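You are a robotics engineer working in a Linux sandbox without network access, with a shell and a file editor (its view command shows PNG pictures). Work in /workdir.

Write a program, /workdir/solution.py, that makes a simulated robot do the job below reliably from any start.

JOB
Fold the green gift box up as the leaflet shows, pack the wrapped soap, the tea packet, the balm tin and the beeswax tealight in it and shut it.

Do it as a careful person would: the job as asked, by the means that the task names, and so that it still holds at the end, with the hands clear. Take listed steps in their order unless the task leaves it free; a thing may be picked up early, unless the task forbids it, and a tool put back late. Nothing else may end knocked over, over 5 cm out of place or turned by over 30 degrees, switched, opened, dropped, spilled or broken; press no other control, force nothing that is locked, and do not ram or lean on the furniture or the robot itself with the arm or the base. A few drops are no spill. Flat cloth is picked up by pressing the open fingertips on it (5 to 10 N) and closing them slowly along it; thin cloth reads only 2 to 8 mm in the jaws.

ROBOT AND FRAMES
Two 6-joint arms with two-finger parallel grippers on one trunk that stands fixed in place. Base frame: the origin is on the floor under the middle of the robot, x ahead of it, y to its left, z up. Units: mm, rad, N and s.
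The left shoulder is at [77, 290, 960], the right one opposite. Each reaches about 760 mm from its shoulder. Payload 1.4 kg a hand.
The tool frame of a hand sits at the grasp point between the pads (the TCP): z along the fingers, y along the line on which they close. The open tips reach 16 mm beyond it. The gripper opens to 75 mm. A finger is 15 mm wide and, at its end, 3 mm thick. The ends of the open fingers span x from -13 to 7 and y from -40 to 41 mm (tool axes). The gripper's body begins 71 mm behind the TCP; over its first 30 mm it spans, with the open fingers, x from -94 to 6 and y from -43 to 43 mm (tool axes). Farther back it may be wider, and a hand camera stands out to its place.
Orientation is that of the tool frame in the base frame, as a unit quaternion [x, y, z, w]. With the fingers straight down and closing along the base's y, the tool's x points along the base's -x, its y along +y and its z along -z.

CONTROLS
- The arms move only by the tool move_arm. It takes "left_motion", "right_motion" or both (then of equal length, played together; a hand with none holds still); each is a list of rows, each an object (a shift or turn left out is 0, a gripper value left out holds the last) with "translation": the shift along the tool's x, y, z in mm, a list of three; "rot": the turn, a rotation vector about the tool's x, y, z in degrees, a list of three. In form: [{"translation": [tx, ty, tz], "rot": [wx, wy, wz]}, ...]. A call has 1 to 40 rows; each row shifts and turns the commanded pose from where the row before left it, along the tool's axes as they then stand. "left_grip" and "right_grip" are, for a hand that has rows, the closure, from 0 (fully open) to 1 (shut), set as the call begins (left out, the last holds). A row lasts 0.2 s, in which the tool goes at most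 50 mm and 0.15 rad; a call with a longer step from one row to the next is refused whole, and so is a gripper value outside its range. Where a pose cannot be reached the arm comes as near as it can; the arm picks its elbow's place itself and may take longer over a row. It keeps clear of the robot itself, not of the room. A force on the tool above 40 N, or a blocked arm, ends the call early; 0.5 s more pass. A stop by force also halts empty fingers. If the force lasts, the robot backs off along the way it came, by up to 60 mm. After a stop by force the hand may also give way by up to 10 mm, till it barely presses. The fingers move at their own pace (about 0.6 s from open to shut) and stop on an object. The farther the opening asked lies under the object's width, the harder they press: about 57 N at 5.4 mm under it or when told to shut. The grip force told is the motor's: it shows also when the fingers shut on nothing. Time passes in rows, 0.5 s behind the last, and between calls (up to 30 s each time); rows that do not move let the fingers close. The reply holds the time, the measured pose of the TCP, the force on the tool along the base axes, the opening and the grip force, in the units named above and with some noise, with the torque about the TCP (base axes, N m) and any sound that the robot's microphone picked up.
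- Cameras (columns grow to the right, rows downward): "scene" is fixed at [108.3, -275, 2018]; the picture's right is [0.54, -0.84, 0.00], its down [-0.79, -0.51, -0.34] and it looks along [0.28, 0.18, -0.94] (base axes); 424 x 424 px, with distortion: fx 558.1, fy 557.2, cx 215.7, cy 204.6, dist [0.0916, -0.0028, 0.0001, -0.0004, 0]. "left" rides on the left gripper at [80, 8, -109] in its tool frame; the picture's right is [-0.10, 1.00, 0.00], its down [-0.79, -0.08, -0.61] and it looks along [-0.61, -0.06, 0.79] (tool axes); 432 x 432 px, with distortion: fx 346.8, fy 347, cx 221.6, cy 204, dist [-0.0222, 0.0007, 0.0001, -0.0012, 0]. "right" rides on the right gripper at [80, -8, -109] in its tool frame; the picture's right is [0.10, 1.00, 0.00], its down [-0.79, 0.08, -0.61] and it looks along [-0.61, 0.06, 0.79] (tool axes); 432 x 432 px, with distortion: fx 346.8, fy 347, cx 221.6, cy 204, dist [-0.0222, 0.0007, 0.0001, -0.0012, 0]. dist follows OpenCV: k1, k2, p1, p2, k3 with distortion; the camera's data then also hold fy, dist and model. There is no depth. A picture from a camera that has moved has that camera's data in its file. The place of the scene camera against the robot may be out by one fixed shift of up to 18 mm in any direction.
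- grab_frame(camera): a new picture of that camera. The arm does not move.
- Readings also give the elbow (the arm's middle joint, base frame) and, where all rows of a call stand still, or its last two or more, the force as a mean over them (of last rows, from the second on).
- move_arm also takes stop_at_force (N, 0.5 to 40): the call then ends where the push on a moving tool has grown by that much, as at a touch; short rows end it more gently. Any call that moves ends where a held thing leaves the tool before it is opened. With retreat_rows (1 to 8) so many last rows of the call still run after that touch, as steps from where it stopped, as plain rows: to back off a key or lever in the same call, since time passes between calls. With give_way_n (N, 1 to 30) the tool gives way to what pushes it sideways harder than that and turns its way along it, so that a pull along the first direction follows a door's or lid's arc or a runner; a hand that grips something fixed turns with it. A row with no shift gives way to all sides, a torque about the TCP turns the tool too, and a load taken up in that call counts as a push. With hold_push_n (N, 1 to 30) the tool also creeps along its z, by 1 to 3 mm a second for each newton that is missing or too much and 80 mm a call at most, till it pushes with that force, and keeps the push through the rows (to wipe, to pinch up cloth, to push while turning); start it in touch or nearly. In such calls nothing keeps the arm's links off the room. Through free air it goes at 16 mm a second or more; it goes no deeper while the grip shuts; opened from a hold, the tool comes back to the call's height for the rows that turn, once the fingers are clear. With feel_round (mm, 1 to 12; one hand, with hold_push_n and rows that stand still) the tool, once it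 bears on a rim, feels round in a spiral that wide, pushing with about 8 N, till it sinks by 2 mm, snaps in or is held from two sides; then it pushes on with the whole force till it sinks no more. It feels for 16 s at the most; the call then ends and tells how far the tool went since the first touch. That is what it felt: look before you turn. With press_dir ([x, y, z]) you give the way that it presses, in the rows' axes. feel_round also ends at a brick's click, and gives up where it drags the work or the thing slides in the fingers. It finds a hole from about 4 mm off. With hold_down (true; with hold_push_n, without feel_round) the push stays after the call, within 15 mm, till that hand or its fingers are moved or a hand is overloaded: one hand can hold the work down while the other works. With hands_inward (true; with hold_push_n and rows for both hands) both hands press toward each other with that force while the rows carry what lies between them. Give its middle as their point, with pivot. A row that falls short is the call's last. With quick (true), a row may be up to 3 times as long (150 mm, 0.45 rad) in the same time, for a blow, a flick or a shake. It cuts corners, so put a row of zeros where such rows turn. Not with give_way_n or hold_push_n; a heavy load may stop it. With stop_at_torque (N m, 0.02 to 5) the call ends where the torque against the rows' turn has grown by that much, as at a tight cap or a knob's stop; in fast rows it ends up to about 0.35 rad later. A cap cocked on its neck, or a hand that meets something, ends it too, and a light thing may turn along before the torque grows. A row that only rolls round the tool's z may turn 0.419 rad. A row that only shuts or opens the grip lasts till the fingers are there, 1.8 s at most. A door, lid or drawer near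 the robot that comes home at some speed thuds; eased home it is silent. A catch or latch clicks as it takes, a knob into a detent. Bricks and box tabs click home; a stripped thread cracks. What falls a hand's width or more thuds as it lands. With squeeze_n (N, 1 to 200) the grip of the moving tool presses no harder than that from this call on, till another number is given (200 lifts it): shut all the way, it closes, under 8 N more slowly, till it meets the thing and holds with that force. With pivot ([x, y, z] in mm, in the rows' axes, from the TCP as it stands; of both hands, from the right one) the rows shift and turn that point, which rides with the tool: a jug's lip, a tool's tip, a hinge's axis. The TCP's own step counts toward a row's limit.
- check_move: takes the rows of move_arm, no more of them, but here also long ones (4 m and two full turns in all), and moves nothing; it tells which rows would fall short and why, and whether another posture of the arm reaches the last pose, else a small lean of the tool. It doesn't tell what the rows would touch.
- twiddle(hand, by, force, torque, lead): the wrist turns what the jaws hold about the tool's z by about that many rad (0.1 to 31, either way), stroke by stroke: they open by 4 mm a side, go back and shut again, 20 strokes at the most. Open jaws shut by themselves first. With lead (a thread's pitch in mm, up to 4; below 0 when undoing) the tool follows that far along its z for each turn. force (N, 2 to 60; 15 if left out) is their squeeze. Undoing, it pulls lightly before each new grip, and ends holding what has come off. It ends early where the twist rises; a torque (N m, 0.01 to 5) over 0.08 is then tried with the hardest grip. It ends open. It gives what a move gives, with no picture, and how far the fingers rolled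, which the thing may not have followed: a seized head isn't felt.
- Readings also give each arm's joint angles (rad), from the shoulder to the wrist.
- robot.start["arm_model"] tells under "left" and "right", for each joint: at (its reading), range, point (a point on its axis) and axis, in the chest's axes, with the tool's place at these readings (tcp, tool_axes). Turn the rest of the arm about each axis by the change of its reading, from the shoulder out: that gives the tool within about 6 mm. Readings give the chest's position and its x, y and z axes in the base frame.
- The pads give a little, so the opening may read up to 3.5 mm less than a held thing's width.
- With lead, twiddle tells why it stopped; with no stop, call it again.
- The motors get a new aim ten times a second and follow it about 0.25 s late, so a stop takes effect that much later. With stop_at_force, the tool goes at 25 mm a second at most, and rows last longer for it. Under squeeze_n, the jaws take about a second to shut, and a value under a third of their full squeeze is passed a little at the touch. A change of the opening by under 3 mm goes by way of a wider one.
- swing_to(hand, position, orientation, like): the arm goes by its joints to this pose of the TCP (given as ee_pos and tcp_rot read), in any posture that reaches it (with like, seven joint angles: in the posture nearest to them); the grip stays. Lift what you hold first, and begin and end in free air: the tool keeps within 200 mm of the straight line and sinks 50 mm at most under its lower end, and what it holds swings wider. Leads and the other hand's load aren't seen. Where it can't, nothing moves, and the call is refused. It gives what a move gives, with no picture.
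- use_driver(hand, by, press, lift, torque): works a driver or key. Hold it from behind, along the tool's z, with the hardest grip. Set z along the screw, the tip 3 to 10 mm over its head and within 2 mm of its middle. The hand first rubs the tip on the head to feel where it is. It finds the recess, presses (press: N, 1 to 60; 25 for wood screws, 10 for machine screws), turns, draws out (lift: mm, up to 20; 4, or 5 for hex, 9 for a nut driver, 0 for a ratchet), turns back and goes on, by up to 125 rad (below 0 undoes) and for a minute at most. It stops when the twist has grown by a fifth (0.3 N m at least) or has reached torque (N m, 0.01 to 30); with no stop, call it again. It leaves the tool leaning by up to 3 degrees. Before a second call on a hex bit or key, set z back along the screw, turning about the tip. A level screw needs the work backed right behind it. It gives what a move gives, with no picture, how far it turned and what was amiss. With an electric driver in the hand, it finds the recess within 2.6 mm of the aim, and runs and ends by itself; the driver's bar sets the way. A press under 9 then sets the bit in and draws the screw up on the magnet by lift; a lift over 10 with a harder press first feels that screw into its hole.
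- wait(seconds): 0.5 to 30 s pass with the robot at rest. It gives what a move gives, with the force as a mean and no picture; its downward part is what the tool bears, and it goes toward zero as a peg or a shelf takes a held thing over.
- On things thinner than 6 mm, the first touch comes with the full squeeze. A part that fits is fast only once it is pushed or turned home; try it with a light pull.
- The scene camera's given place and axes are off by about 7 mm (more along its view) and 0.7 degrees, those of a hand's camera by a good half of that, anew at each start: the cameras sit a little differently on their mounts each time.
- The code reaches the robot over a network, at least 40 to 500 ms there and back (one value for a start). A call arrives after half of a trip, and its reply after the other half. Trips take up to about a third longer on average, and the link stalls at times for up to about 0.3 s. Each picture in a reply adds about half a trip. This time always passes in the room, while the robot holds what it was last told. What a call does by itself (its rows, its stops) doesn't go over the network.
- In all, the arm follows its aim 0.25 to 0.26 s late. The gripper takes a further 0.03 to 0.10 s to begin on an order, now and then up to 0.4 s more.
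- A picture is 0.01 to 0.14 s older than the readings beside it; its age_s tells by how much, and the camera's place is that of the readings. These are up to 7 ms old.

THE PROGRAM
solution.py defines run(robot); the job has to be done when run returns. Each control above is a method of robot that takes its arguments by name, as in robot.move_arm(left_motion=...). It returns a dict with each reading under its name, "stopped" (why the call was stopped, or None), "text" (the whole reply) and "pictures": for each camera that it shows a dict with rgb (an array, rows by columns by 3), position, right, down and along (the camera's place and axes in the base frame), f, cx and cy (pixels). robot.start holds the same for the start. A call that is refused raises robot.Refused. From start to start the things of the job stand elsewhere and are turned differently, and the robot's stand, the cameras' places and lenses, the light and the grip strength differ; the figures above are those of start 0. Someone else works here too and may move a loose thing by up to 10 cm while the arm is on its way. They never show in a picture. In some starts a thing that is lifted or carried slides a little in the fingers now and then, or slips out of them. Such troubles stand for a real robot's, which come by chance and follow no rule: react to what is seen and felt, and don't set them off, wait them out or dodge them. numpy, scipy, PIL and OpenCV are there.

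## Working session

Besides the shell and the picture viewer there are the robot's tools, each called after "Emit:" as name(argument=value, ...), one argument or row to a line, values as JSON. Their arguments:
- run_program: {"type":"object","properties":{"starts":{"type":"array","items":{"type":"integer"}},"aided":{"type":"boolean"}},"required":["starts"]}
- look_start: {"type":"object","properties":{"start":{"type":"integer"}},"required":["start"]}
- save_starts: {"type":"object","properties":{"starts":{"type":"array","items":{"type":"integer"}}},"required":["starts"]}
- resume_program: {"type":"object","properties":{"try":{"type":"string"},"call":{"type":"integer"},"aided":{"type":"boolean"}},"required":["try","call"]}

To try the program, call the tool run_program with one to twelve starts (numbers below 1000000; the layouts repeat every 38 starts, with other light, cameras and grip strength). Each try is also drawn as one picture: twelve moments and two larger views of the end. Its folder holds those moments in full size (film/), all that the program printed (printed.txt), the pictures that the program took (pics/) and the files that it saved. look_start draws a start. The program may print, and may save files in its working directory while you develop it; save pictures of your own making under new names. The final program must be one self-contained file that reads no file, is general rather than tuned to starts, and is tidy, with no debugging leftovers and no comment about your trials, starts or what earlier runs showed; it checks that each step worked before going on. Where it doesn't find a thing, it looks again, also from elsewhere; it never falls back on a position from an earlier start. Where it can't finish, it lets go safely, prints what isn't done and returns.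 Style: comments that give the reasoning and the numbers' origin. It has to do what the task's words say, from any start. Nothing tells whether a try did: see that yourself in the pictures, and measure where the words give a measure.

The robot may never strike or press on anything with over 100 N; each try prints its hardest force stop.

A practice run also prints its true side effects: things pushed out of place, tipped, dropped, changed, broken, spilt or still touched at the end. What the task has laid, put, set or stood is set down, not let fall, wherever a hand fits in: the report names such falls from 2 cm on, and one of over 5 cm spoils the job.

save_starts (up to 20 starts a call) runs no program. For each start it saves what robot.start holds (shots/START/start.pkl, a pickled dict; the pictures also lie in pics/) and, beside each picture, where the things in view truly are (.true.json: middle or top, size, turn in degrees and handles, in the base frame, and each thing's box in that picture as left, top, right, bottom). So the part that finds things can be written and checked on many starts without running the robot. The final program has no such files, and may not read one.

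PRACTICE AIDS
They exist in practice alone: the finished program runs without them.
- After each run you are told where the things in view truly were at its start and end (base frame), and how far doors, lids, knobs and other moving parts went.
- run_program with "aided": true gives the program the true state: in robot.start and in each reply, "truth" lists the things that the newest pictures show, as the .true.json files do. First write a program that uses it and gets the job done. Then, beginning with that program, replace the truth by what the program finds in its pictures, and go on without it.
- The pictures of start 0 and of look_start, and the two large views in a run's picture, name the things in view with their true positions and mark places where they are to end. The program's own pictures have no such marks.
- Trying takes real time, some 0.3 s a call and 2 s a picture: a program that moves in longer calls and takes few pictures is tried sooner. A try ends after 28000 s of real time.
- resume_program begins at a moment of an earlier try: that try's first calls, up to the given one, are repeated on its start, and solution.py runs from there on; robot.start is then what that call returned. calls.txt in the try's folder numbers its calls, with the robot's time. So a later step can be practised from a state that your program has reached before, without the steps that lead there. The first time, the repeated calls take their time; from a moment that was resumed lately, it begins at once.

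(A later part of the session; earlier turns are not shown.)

```bash
cd /workdir; cat dev/model.py; for r in 044 045 046 047; do echo == $r; grep -v "^  drag" runs/${r}_start19/printed.txt | cut -c1-170 | head -50; done
```

```text
EZ=np.array([0,0,1.]);TABLE=730.
def _mirror(poly): return [(-x,y) for x,y in poly[::-1]]
def _sym(half): return half+_mirror(half)
# name: parent, a point of the crease, way out from it, outline (flat blank)
PANELS={'base':(None,None,None,_sym([(86.4,-69),(86.4,69)])),
 'front':('base',(0,-69),(0,-1),_sym([(88,-118),(88,-69)])),
 'top':('front',(0,-118),(0,-1),_sym([(84.7,-124.8),(84.7,-118)])),
 'inner':('top',(0,-124.8),(0,-1),_sym([(82.5,-173.3),(84.7,-124.8)])),
 'back':('base',(0,69),(0,1),_sym([(87,69),(87,118)])),
 'lid':('back',(0,118),(0,1),_sym([(84,118),(84,246)])),
 'flap':('lid',(0,246),(0,1),_sym([(77.5,246),(67,287.5)]))}
for _s,_n in((1,'+'),(-1,'-')):
    _f=(lambda p:p) if _s>0 else _mirror
    PANELS['side'+_n]=('base',(86.4*_s,0),(_s,0),_f([(86.4,-65.7),(136,-65.7),(136,65.7),(86.4,65.7)]))
    PANELS['fear'+_n]=('side'+_n,(86.4*_s,-65.7),(0,-1),_f([(91,-125.2),(124.5,-125.2),(134.5,-104.5),(134.5,-65.7),(91,-65.7)]))
    PANELS['bear'+_n]=('side'+_n,(86.4*_s,65.7),(0,1),_f([(91,65.7),(134.5,65.7),(134.5,102.5),(125,122),(91,122)]))
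    PANELS['wing'+_n]=('lid',(82*_s,195),(_s,0),_f([(82,125),(92,128),(107,140),(118,157),(124,169.5),(124,224),(82,238.5)]))
def _cloud(poly,step=14):
    poly=np.array(poly,np.float32);P=[]
    for a,b in zip(poly,np.roll(poly,-1,0)):
        n=int(np.ceil(np.linalg.norm(b-a)/step));P+=[a+(b-a)*k/n for k in range(n)]
    lo,hi=poly.min(0),poly.max(0)
    P+=[(x,y) for x in np.arange(lo[0]+step,hi[0],step*1.3) for y in np.arange(lo[1]+step,hi[1],step*1.3) if cv2.pointPolygonTest(poly,(float(x),float(y)),False)>0]
    return np.c_[np.array(P),np.full(len(P),1.5)]
CLOUD={n:_cloud(v[3]) for n,v in PANELS.items()}
TRUE={'left side':'side-','right side':'side+','left front ear':'fear-','right front ear':'fear+','left back ear':'bear-','right back ear':'bear+','front wall':'front','wall top':'top','inner wall':'inner','back wall':'back','lid':'lid','lid flap':'flap','left lid wing':'wing-','right lid wing':'wing+'}
class Box:
    def __init__(s,xy,yaw,ang=None):
        s.place(xy,yaw);s.ang={n:0. for n in PANELS};s.ang.update(ang or {})
    def place(s,xy,yaw): s.p=np.array([xy[0],xy[1],TABLE]);s.yaw=yaw;s.R=Rz(yaw*D)
    def bent(s,ang): return Box(s.p,s.yaw,{**s.ang,**ang})
    def at(s,*v): return s.p+s.R@np.array(v,float)
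    def frame(s,n):
        par,c,u,_=PANELS[n]
        if par is None: return s.R,s.p
        R,t=s.frame(par);c=np.array([*c,1.5]);Q=rotv(np.cross([*u,0],EZ)*s.ang[n]*D)
        return R@Q,t+R@(c-Q@c)
    def crease(s,n):
        """point on the crease, way out and way up of the panel lying unfolded"""
        par,c,u,_=PANELS[n];R,t=s.frame(par)
        return t+R@[*c,1.5],R@[*u,0],R[:,2]
    def cloud(s,skip=()):
        out=[]
        for n in PANELS:
            if n not in skip: R,t=s.frame(n);out.append(CLOUD[n]@R.T+t)
        return np.vstack(out)
== 044
sync left [ 0.5  0.4  1.5 12.8 -1.3  0.4]
sync right [ 1.3 -0.   1.   0.9 -1.4  0.3]
507 box [ 361. -152.] -18.0 0 front 89 top 85 inner 94 flap 53 side+ 89 fear+ 90 bear+ 85 wing+ 96 side- 90 fear- 90 bear- 76 wing- 93
pair -8 left [20.3 14.7 15.4] (-1, 30, 100) [  0. -10.   3.] pitch 25
  hold 20 [ 1.4 -1.5 14. ]
  515 pinched miss [2.7 1.1 0.9] op 2.0 back 0.1 lid 0.4 flap 52.0 [361.0, -152.0, 731.0]
  516 f miss [ 3.4 -2.  -0.2] op 2.0 back 17.1 lid 21.3 flap 45.9 [361.0, -152.0, 731.0]
  517 f miss [ 3.4 -5.4 -6.8] op 2.0 back 21.1 lid 51.0 flap 24.8 [361.0, -151.0, 733.0]
  518 f miss [ 2.8  1.3 -4.7] op 2.0 back 53.2 lid 36.8 flap 9.8 [361.0, -151.0, 732.0]
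  520 up miss [ 2.1 -0.8 -1.8] op 2.0 back 59.7 lid 29.6 flap 10.0 [360.0, -150.0, 732.0]
524 box [ 360. -150.] -17.0 0 front 89 top 86 inner 94 back 24 lid 24 flap 39 side+ 89 fear+ 90 bear+ 86 wing+ 96 side- 89 fear- 90 bear- 81 wing- 93
pair -11 left [24.4 14.2 18.9] (-1, 30, 100) [  0. -25.   3.] pitch 32
  hold 14 [ 2.2 -0.2 11.6]
  533 pinched miss [ 1.4  0.2 -0.3] op 2.2 lid 24.0 flap 38.3 [360.0, -150.0, 731.0]
  534 f miss [ 0.3 -1.6 -1.7] op 2.1 back 37.7 lid 29.4 flap 31.1 [360.0, -149.0, 731.0]
  535 f miss [ 0.9 -2.4 -4.1] op 2.1 back 52.0 lid 29.3 flap 17.2 [360.0, -149.0, 732.0]
  536 f miss [ 1.   0.6 -4.7] op 2.1 back 61.3 lid 31.3 flap 6.5 [360.0, -149.0, 732.0]
  538 up miss [ 0.8 -0.3 -2.4] op 2.1 back 61.3 lid 30.7 flap 6.6 [360.0, -149.0, 732.0]
542 box [ 359. -149.] -16.0 0 front 89 top 86 inner 94 back 26 lid 23 flap 31 side+ 89 fear+ 90 bear+ 86 wing+ 96 side- 89 fear- 90 bear- 82 wing- 93
shut (np.float64(-7.492561349958361), 'left', (1, -15), (1, 0), np.float64(3.655455609489877), np.float64(-5.992561349958361), np.float64(-5.12167134620217))
  549 held upper [401.4 212.4] lower [475.5 211.9] tuck [-56.6  27.7] back 18.9 lid 21.3 wing+ 96.3 wing- 93.2 [365.0, -137.0, 769.0] []
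travel left tight -10
551 STOPPED stopped in row 3 (left hand): the force on the tool passed its limit at 40 N (the readings are from after the stop); the commanded pose is now the measured on
  551 touch upper [185.7  66.9] lower [229.8   3.8] tuck [-55.8  27. ] back 19.4 lid 21.3 wing+ 96.3 wing- 93.2 [365.0, -137.0, 769.0] []
  552 at 90 upper [ 95.1 122.3] lower [162.8  85.7] tuck [-59.   26.7] back 24.4 lid 22.3 flap 30.6 wing+ 96.3 wing- 93.2 [365.0, -139.0, 770.0] []
  553 at 125 upper [ 38.7 123.1] lower [106.   85.7] tuck [-60.1  26.4] back 90.5 lid 24.0 flap 30.6 wing+ 96.3 wing- 93.2 [366.0, -141.0, 770.0] []
  555 released upper [ 26.1 108.7] lower [94.  72.3] tuck [-125.9   67.1] back 67.4 lid 25.6 flap 30.6 wing+ 96.3 wing- 93.2 [337.0, -203.0, 780.0] []
  559 at 158 upper [ 1.2 88.6] lower [68.2 50.7] tuck [-136.6   66. ] back 89.4 lid 25.6 flap 30.6 wing+ 96.3 wing- 93.2 [334.0, -217.0, 772.0] []
  564 before upper [10.7 82.3] lower [78.9 46.5] tuck [-121.3   59.1] back 90.5 lid 25.6 [337.0, -205.0, 764.0] []
  565 touch upper [18.3 79.3] lower [87.3 45.2] tuck [-111.6   54.1] back 90.6 lid 25.6 [340.0, -196.0, 758.0] []
  566 half upper [26.  72.6] lower [96.5 41.6] tuck [-99.2  46.1] back 91.3 lid 25.6 [343.0, -186.0, 750.0] []
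  567 in upper [38.4 68. ] lower [109.9  39.5] tuck [-85.8  40.5] back 91.3 lid 25.6 [348.0, -175.0, 745.0] []
TROUBLE right hand out of reach, approached as far as the arm can: row 1 (row 1: the arm would meet the other arm; short by 25.0 mm and 0.122 rad)
== 045
sync left [ 0.5  0.4  1.5 12.8 -1.3  0.4]
sync right [ 1.3 -0.   1.   0.9 -1.4  0.3]
507 box [ 361. -152.] -18.0 0 front 89 top 85 inner 94 flap 53 side+ 89 fear+ 90 bear+ 85 wing+ 96 side- 90 fear- 90 bear- 76 wing- 93
raise left 13.957187097288738 (-1, 45, 128)
  514 pinched miss [ 1.7 -0.8  0.2] op 2.2 back 0.1 lid 0.1 flap 52.3 [361.0, -153.0, 732.0]
  515 f miss [-6.1 -5.1 -8.1] op 2.2 back 2.5 lid 3.5 flap 78.0 [336.0, -178.0, 747.0]
  516 f miss [ -6.3  -7.3 -17.8] op 2.2 back 3.8 lid 5.3 flap 100.5 [309.0, -257.0, 752.0]
  517 up miss [ -4.8  -7.1 -10.4] op 2.2 back 3.8 lid 5.1 flap 99.9 [314.0, -253.0, 753.0]
520 box [ 343. -190.] -18.0 0 front 89 top 86 inner 94 flap 54 side+ 89 fear+ 90 bear+ 85 wing+ 96 side- 90 fear- 90 bear- 76 wing- 93
raise left 14.029360527677454 (-1, 45, 128)
  526 pinched miss [-0.4  1.  -0.8] op 1.9 back -0.2 lid 0.2 flap 52.8 [344.0, -190.0, 732.0]
  527 f miss [-5.4 -1.8 -7.8] op 1.9 back 2.5 lid 3.5 flap 79.1 [323.0, -214.0, 747.0]
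  528 f miss [ -4.8  -3.7 -19.1] op 1.9 back 3.5 lid 5.0 flap 100.2 [296.0, -291.0, 749.0]
  529 up miss [-2.1 -0.5 -5.7] op 1.9 back 3.7 lid 4.9 flap 99.0 [306.0, -287.0, 753.0]
532 box [ 328. -228.] -18.0 0 front 89 top 86 inner 94 flap 54 side+ 89 fear+ 90 bear+ 85 wing+ 96 side- 90 fear- 90 bear- 76 wing- 93
TROUBLE failed
== 046
sync left [ 0.5  0.4  1.5 12.8 -1.3  0.4]
sync right [ 1.3 -0.   1.   0.9 -1.4  0.3]
507 box [ 361. -152.] -18.0 0 front 89 top 85 inner 94 flap 53 side+ 89 fear+ 90 bear+ 85 wing+ 96 side- 90 fear- 90 bear- 76 wing- 93
pair 3 left [20.3 15.1 23.7] (-1, 30, 112) [-30. -10.   3.] pitch 10
  hold 20 [ 2.8 -1.4 14.9]
  515 pinched miss [1.5 0.3 0.7] op 2.2 back 0.2 lid 0.7 flap 51.4 [361.0, -152.0, 731.0]
  516 f miss [ 0.9  8.8 -5.1] op 2.2 back 14.2 lid 14.6 flap 61.9 [361.0, -152.0, 731.0]
  517 f miss [ 1.1 15.2  1.8] op 2.2 back 10.1 lid 56.6 flap 47.5 [361.0, -151.0, 731.0]
  518 up miss [0.4 9.6 2.7] op 2.2 back 8.4 lid 60.8 flap 44.6 [361.0, -151.0, 731.0]
522 box [ 361. -151.] -17.0 0 front 89 top 86 inner 94 flap 53 side+ 89 fear+ 90 bear+ 85 wing+ 96 side- 89 fear- 90 bear- 77 wing- 93
pair 3 left [23.9 15.1 16.5] (-1, 30, 112) [  0. -10.   3.] pitch 10
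  hold 20 [ 1.7  0.4 15.3]
  530 pinched miss [ 3.  -3.2  0.7] op 2.0 back 0.0 lid 3.4 flap 49.7 [361.0, -151.0, 731.0]
  531 f miss [ 3.5  1.3 -1.1] op 2.0 back 5.1 lid 32.4 flap 52.6 [361.0, -151.0, 731.0]
  532 f miss [3.  7.5 2.2] op 2.0 back 11.0 lid 60.8 flap 42.5 [361.0, -151.0, 731.0]
  533 up miss [3.  6.3 2.9] op 2.0 back 11.1 lid 61.5 flap 41.5 [361.0, -151.0, 731.0]
537 box [ 361. -151.] -17.0 0 front 89 top 86 inner 94 flap 53 side+ 89 fear+ 90 bear+ 85 wing+ 96 side- 89 fear- 90 bear- 77 wing- 93
TROUBLE failed
== 047
sync left [-1.2  0.1 -1.1  1.7 -0.2 -0.2]
sync right [ 1.5 -1.7  0.4 -1.5 -0.9  1.8]
539 box [ 361. -151.] -17.0 0 front 89 top 86 inner 94 lid 35 flap 53 side+ 89 fear+ 90 bear+ 85 wing+ 96 side- 89 fear- 90 bear- 77 wing- 93
shut (np.float64(-6.621671346202255), 'left', (1, -15), (1, 0), (86.4, -35, 1, 35), np.float64(24.000475424088364), np.float64(-5.121671346202255), np.float64(-2.53841501
547 STOPPED stopped in row 3 (right hand): the held thing left the tool; the commanded pose is now the measured one
  547 held upper [167.9 156.6] lower [244.7 162.8] tuck [-2. 52.] lid 23.6 flap 52.8 wing+ 96.2 wing- 93.0 [376.0, -139.0, 772.0] []
  550 touch upper [214.4  53.9] lower [282.4  17.7] tuck [-2.3 54.4] back -0.0 lid 18.8 flap 51.6 wing+ 96.2 wing- 93.0 [371.0, -138.0, 764.0] []
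  551 at 60 upper [162.6 118.7] lower [229.3  80.4] tuck [-2.4 54.9] back 1.2 lid 40.0 flap 51.6 wing+ 96.2 wing- 93.0 [368.0, -142.0, 761.0] []
  552 at 90 upper [ 96.5 148.6] lower [163.5 110.7] tuck [-2.4 54.9] back 9.3 lid 62.3 flap 51.6 wing+ 96.2 wing- 93.0 [364.0, -149.0, 750.0] []
  553 at 125 upper [ 36.9 109.2] lower [105.2  73.6] tuck [-2.6 54.5] back 8.8 lid 58.8 flap 51.8 wing+ 96.2 wing- 93.0 [360.0, -192.0, 733.0] []
  554 released upper [ 33.7 109.1] lower [101.9  73.5] tuck [-50.   60.7] back 4.0 lid 36.6 flap 53.3 wing+ 96.2 wing- 93.0 [303.0, -230.0, 736.0] []
  555 away upper [ 33.5 108.7] lower [101.8  73.1] tuck [-130.2   86.5] back 3.9 lid 35.7 flap 53.1 wing+ 96.2 wing- 93.0 [300.0, -237.0, 734.0] []
  559 at 158 upper [ 3.1 76.9] lower [71.3 41.1] tuck [-130.5   86.5] back 1.8 lid 30.4 flap 53.0 wing+ 96.2 wing- 93.0 [283.0, -269.0, 731.0] []
  564 before upper [ 3.8 76.7] lower [71.9 40.7] tuck [-97.9  66.4] back 1.8 lid 30.2 flap 53.0 wing+ 96.2 wing- 93.0 [283.0, -270.0, 731.0] []
  565 touch upper [-2.7 83.6] lower [63.6 44.5] tuck [-68.6  69.8] back 2.0 lid 30.9 flap 53.0 wing+ 96.2 wing- 93.0 [280.0, -276.0, 732.0] []
  566 half upper [-17.4  91.3] lower [46.9 49. ] tuck [-35.1  67. ] back 2.2 lid 31.3 flap 53.0 wing+ 96.2 wing- 93.0 [272.0, -289.0, 732.0] []
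  567 in upper [-18.8  91.4] lower [45.4 49. ] tuck [-17.2  66. ] back 2.2 lid 31.3 flap 52.9 wing+ 96.2 wing- 93.0 [272.0, -290.0, 732.0] []
  570 settled upper [-18.8  91.4] lower [45.4 49. ] tuck [-51.7  54.7] back 2.2 lid 31.3 flap 52.9 wing+ 96.2 wing- 93.0 [272.0, -290.0, 732.0] []
  572 down upper [-15.9  51.1] lower [53.9 18.7] tuck [-50.8  44.6] back 0.0 lid 24.3 flap 53.3 wing+ 96.2 wing- 93.0 [268.0, -302.0, 732.0] []
  573 out upper [12.7 21.2] lower [87.5  2.9] tuck [-113.6   83.5] back -0.0 lid 15.6 flap 52.3 wing+ 96.2 wing- 93.0 [268.0, -297.0, 734.0] []
  574 shut upper [13.6 15.6] lower [89.5  3. ] tuck [-116.1   83.9] back -0.1 lid 15.6 flap 52.3 wing+ 96.2 wing- 93.0 [269.0, -296.0, 744.0] []
  576 lifted upper [ 7.9 63.9] lower [83.  46.9] tuck [-116.1   83.9] back -0.1 lid 20.2 flap 52.3 wing+ 96.2 wing- 93.0 [268.0, -297.0, 732.0] []
  577 clear upper [ -1.3 151.8] lower [ 73.  131.6] tuck [-116.4   83.6] back 0.5 lid 26.0 flap 52.3 wing+ 96.2 [268.0, -297.0, 731.0] []
  579 later upper [  2.5 153. ] lower [ 76.9 133.4] tuck [-117.7   83.6] back 0.5 lid 26.0 flap 52.3 wing+ 96.2 [268.0, -297.0, 731.0] []
580 box [ 268. -297.] -19.0 0 front 90 top 95 inner 84 lid 26 flap 52 side+ 90 fear+ 90 bear+ 84 wing+ 96 side- 89 fear- 90 bear- 76 wing- 93
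```

```bash
cd /workdir; for r in 051 052 053; do echo == $r; cut -c1-190 runs/${r}_start19/printed.txt | head -42; done; grep -l narrowed runs/*/printed.txt; f=$(grep -l narrowed runs/*/printed.txt | tail -1); grep -B32 -A22 narrowed $f | cut -c1-170 | tail -52
```

```text
== 051
sync left [ 0.5  0.4  1.5 12.8 -1.3  0.4]
sync right [ 1.3 -0.   1.   0.9 -1.4  0.3]
507 box [ 361. -152.] -18.0 0 front 89 top 85 inner 94 flap 53 side+ 89 fear+ 90 bear+ 85 wing+ 96 side- 90 fear- 90 bear- 76 wing- 93
TROUBLE no way to reach (np.float64(-17.35802921041378), array([  4.3,  16.1, -12.2]))
== 052
sync left [ 0.5  0.4  1.5 12.8 -1.3  0.4]
sync right [ 1.3 -0.   1.   0.9 -1.4  0.3]
507 box [ 361. -152.] -18.0 0 front 89 top 85 inner 94 flap 53 side+ 89 fear+ 90 bear+ 85 wing+ 96 side- 90 fear- 90 bear- 76 wing- 93
pair 6 left [ 8.8 25.7 13.1] (-1, -12, -2, -30) [ 50. -65.  53.] pitch 10
  hold 20 [-0.8 -0.9 11.4]
  517 pinched 2.2 bear- 76.5 side- 90.0
  519 90 [ 1.7 -1.  -1.5] op 2.0 M 0.1 bear- 90.6 side- 89.8
  522 165 [4.3 0.7 0.2] op 2.7 M 1.13 bear- 160.1 side- 89.6
529 box [ 362. -151.] -18.0 0 front 90 top 95 inner 84 flap 53 side+ 90 fear+ 90 bear+ 85 wing+ 96 side- 90 fear- 90 bear- 92 wing- 93
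pair -6 left [ 1.5 -2.8 19.8] (1, -15) [-20.  -5.   3.] pitch 25
  hold 18 [ 0.8  0.7 11. ]
  536 flap tip [254.    4.3] back 0.0 lid -0.0 flap 52.8 bear- 91.4 [362.0, -151.0, 731.0]
  537 lift tip [232.4  74.6] back 14.9 lid 13.3 flap 52.8 bear- 91.4 [362.0, -151.0, 731.0]
  538 lift tip [188.2 132.9] back 37.6 lid 14.8 flap 52.8 bear- 91.4 [361.0, -151.0, 731.0]
  539 let go tip [290.3  64.9] back 11.8 lid -0.0 flap 52.8 bear+ 85.6 bear- 91.4 [361.0, -151.0, 731.0]
  541 behind tip [290.4  28.9] back 11.8 lid -0.0 flap 52.8 bear+ 85.6 bear- 91.4 [361.0, -151.0, 731.0]
  543 under tip [147.3  57.8] back 29.6 lid 16.5 flap 67.4 bear- 91.4 [361.0, -152.0, 731.0]
  544 f tip [106.8  57.9] back 56.2 lid 7.8 bear+ 87.4 bear- 91.4 [361.0, -153.0, 731.0]
  545 f tip [81.4 66.5] back 78.9 lid 7.4 bear+ 88.9 bear- 91.4 [361.0, -153.0, 731.0]
  546 f tip [64.9 68.6] back 90.6 lid 14.4 bear+ 90.7 bear- 91.5 [361.0, -153.0, 731.0]
  548 up tip [62.3 68.7] back 90.9 lid 19.2 bear+ 99.2 bear- 99.8 [361.0, -153.0, 731.0]
553 box [ 361. -153.] -19.0 0 front 89 top 95 inner 84 back 42 lid 5 flap 53 side+ 90 fear+ 90 bear+ 86 wing+ 96 side- 90 fear- 90 bear- 92 wing- 93
shut (np.float64(4.3240709267783615), 'left', (1, -30), (1, 0), np.float64(11.712796451132363), np.float64(44.210597812763694))
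  559 touch upper [99.8 27.8] lower [100.9  26.1] tuck [-72.2  39.4] back 50.6 lid 5.2 [0.9 0.3 2. ]
  560 wall upper [73.  34.5] lower [74.2 32.9] tuck [-69.7  39.6] back 90.5 lid 5.1 [0.3 2.2 2. ]
  562 wall upper [68.4 44.2] lower [69.6 42.6] tuck [-74.2  38.4] back 90.5 lid 5.1 [-0.9 -0.3  6. ]
  563 open upper [57.9 79.8] lower [72.8 57.6] tuck [-78.9  37.1] back 90.5 lid 4.8 [ 6.  1. 26.]
  564 open upper [ 38.  120.8] lower [65.5 77.3] tuck [-81.4  35.3] back 90.5 lid 5.0 [10.4  0.4 50. ]
  565 open upper [ 13.3 152.1] lower [51.9 85.9] tuck [-80.9  35.3] back 90.5 lid 5.2 [ 3.8 -1.9 71. ]
  566 39 upper [ 10.3 124.7] lower [67.  72.9] tuck [-84.1  33.2] back 90.6 lid 34.6 flap 52.8 [ 3.8 -1.9 33. ]
  570 before upper [ 3.9 72.1] lower [72.3 37.9] tuck [-100.4   63.4] back 55.0 lid 15.9 flap 49.9 [  -9.9 -118.7    2. ]
  573 touch upper [-17.8  82.9] lower [48.2 44.3] tuck [-75.2  67.1] back 55.8 lid 15.9 flap 49.9 [ -11.  -133.9    2. ]
  574 half upper [-35.8  96.2] lower [27.6 53.8] tuck [-44.9  65.2] back 55.8 lid 18.6 flap 49.9 [  18.8 -146.9    1. ]
  575 in upper [-34.3  95.7] lower [29.3 53.2] tuck [-35.5  62.9] back 53.1 lid 26.2 flap 48.5 [  30.5 -137.6    1. ]
  578 settled upper [ 1.4 74.5] lower [69.8 39.6] tuck [-46.   55.1] back 52.6 lid 16.0 flap 48.4 [  26.3 -134.8    1. ]
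  580 down upper [ 8.  38.4] lower [81.3 15.5] tuck [-46.9  44.4] back 50.6 lid 15.4 flap 48.4 [  26.4 -141.1    2. ]
  581 out upper [41.   6.8] lower [117.6   4.2] tuck [-115.5   81.6] back 46.9 lid 14.6 [  26.4 -141.1    1. ]
  582 shut upper [34.5  2.7] lower [110.6   3.4] tuck [-117.2   82. ] back 47.0 lid 14.6 [  26.4 -141.1    1. ]
  584 lifted upper [ 6.  69.4] lower [82.2 60.6] tuck [-117.4   82.1] back 50.9 lid 15.3 flap 48.5 [  33.2 -157.8    2. ]
  585 clear upper [ 25.  156.1] lower [101.1 145.7] tuck [-117.4   82.1] back 46.7 lid 14.5 flap 48.5 [  33.2 -157.8    1. ]
  587 later upper [ 27.6 155.3] lower [103.8 145.5] tuck [-117.9   81.8] back 46.7 lid 14.5 flap 48.5 [  33.2 -157.8    1. ]
588 box [ 341. -313.] -3.0 0 front 89 top 94 inner 85 back 47 lid 14 flap 48 side+ 90 fear+ 90 bear+ 86 wing+ 94 side- 90 fear- 90 bear- 92 wing- 93
== 053
sync left [-0.3  2.4 -2.1  0.5 -2.9 -0.3]
sync right [ 1.5  1.7 -3.3  1.4 -3.1  1.6]
555 box [ 361. -153.] -19.0 0 front 89 top 95 inner 84 back 42 lid 5 flap 53 side+ 90 fear+ 90 bear+ 86 wing+ 96 side- 90 fear- 90 bear- 92 wing- 93
shut (np.float64(-7.533265165841527), 'left', (1, -30), (1, 30), np.float64(47.190592611963666), np.float64(4.6887025660775))
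  561 touch upper [165.2  92.6] lower [215.8  36. ] tuck [-71.1  44.1] back 46.2 lid 5.5 flap 52.9 [0.9 3.5 2. ]
  562 wall upper [ 50.8 125.7] lower [102.   69.8] tuck [-70.3  43.4] back 90.5 lid 16.5 flap 52.9 [-2.6  7.6  7. ]
  563 42 upper [25.9 95.2] lower [83.4 45.8] tuck [-68.1  43.7] back 90.6 lid 50.4 flap 52.9 [-2.9  5.3  1. ]
  564 free upper [26.4 94.6] lower [84.2 45.5] tuck [-113.8   66.9] back 90.5 lid 50.9 flap 52.9 [-2.9  5.3  1. ]
  565 63 upper [15.6 73.7] lower [78.1 30.6] tuck [-113.7   78.7] back 90.5 lid 70.6 flap 52.9 [-1.6  1.6  1. ]
  568 before upper [12.  77.9] lower [74.3 34.6] tuck [-96.  80.] back 90.5 lid 66.8 flap 52.9 [-0.6 -1.3  1. ]
  571 touch upper [ 7.3 82.7] lower [68.7 38. ] tuck [-83.4  81.2] lid 64.7 flap 64.8 [-1.2 -2.5  1. ]
  572 fold [-73.1  65.9] upper [-2.2 86.4] lower [58.2 40.5] tuck [-63.9  71. ] lid 66.6 flap 107.6 [ -0.5 -13.9   2. ]
  573 fold [-54.  56.] upper [-0.9 85.4] lower [59.6 39.5] tuck [-59.1  67. ] lid 72.1 flap 109.5 [ -0.2 -14.9   5. ]
  576 settled upper [ 9.5 81.1] lower [71.2 36.9] tuck [-52.8  54.8] lid 76.9 flap 103.8 [-3.5 -2.2  5. ]
  578 down upper [ 6.  73.8] lower [74.3 41.3] tuck [-50.3  49.9] lid 73.5 flap 109.9 [-5.4  3.4  1. ]
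  579 slip upper [ 6.2 68.4] lower [78.8 45.2] tuck [-51.5  50.2] lid 79.2 flap 109.2 [-5.4  3.4  1. ]
  580 out upper [-2.2 52.8] lower [71.8 34.5] tuck [-94.4  74.2] lid 95.3 flap 84.2 [ -4.3 -12.1   1. ]
  581 shut upper [-1.9 51.3] lower [73.2 37.5] tuck [-96.1  75.6] lid 94.1 flap 85.6 [ -4.3 -12.1   1. ]
  583 lifted upper [ 5.1 70.7] lower [80.1 56.8] tuck [-96.6  75.6] lid 95.1 flap 84.5 [ -4.3 -12.1   2. ]
  584 clear upper [ 28.4 159.4] lower [103.2 144.3] tuck [-96.6  75.6] lid 95.1 flap 84.5 [ -4.3 -12.1   2. ]
  586 later upper [ 31.9 158.2] lower [106.9 143.8] tuck [-96.9  76.3] lid 95.1 flap 84.5 [ -4.3 -12.1   2. ]
587 box [ 353. -163.] -14.0 0 front 89 top 95 inner 84 back 42 lid 95 flap 84 side+ 90 fear+ 90 bear+ 86 wing+ 95 side- 90 fear- 90 bear- 89 wing- 92
runs/030_start19/printed.txt
runs/031_start19/printed.txt
runs/033_start19/printed.txt
runs/034_start19/printed.txt
267 box [ 398. -165.] 8.0 0 front 51 top 71 side+ 75 fear+ 85 bear+ 86 side- 84 fear- 85 bear- 77
pair right [10.  24.6 20.1] (-1, 25) [ -0. 110.   3.] pitch 10
  hold 19 [-0.7 -2.  15.1]
  275 pre O 54/32 I -10/73 op 75.2 front 51.1 top 71.0 inner 0.2 fear+ 85.0 fear- 84.7 back -0.1 []
  276 touch O 29/30 I -34/71 op 75.2 front 52.3 top 71.0 inner 0.2 fear+ 85.0 fear- 84.6 back -0.1 []
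  277 up 65 O 17/33 I -46/74 op 75.2 front 69.3 top 71.1 inner 0.2 fear+ 85.0 fear- 86.0 back 0.4 []
  281 up 90 O 2/40 I -61/81 op 75.2 front 91.2 top 67.5 inner 0.2 fear+ 112.4 fear- 100.5 back 1.9 []
  283 narrowed O -0/44 I -30/64 op 36.4 front 91.1 top 68.2 inner 5.1 fear+ 111.2 fear- 100.1 back 1.3 []
  284 down N 6 O 1/42 I -31/58 op 36.0 front 90.9 top 73.5 inner 9.5 fear+ 113.1 fear- 100.1 back -0.0 []
  285 down N 6 O 0/38 I -34/49 op 35.9 front 90.8 top 88.9 inner 7.5 fear+ 112.7 fear- 99.5 back -0.0 []
  286 down N 6 O -0/43 I -36/50 op 36.1 front 90.8 top 89.2 inner 7.5 fear+ 112.5 fear- 99.4 back -0.0 []
  287 down N 8 O -1/48 I -36/49 op 35.8 front 90.8 top 89.2 inner 7.6 fear+ 112.2 fear- 99.4 back -0.0 []
  288 down N 10 O -1/49 I -37/49 op 35.7 front 90.8 top 89.3 inner 7.7 fear+ 111.9 fear- 99.4 back -0.0 []
  289 down N 13 O -1/49 I -37/49 op 35.7 front 90.8 top 89.4 inner 7.7 fear+ 111.5 fear- 99.4 back -0.0 []
  290 down N 16 O -1/48 I -37/48 op 35.7 front 90.8 top 89.4 inner 8.0 fear+ 111.1 fear- 99.4 back -0.0 []
  291 down N 18 O -2/44 I -37/45 op 35.7 front 90.9 top 88.5 inner 10.1 fear+ 110.6 fear- 99.6 back -0.0 []
  292 down N 20 O -1/42 I -37/43 op 35.6 front 90.9 top 86.7 inner 13.6 fear+ 109.8 fear- 100.1 back 0.0 []
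  293 down N 22 O -1/41 I -37/42 op 35.5 front 90.9 top 84.7 inner 17.6 fear+ 108.7 fear- 100.5 back -0.0 []
  294 down N 22 O -0/40 I -36/40 op 35.5 front 90.9 top 82.3 inner 22.7 fear+ 107.4 fear- 100.6 back -0.0 []
  295 down N 22 O -1/37 I -36/38 op 35.9 front 90.9 top 79.1 inner 30.5 fear+ 105.5 fear- 100.3 back -0.0 []
296 STOPPED stopped in row 3 (right hand): the force on the tool passed its limit at 40 N (the readings are from after the stop); the commanded pose is now the measured o
  296 down N 22 O -1/1 I -37/2 op 36.3 front 90.4 top 98.4 inner 46.9 fear+ 91.2 fear- 90.9 back -0.0 []
  298 squeezed O 4/8 I -21/8 op 25.2 front 88.7 top 96.4 inner 62.9 fear+ 89.5 fear- 89.6 back 1.1 []
  300 hard O 2/10 I -7/10 op 8.8 front 89.7 top 75.8 inner 104.6 fear+ 89.6 fear- 89.6 back -4.0 []
  301 opened O 10/10 I -15/10 op 25.0 front 89.4 top 84.7 inner 94.4 fear+ 89.6 fear- 89.6 back -0.4 ['heard: click, click']
304 box [ 404. -165.] 9.0 0 front 89 top 85 inner 94 side+ 89 fear+ 90 bear+ 85 side- 90 fear- 85 bear- 77
```

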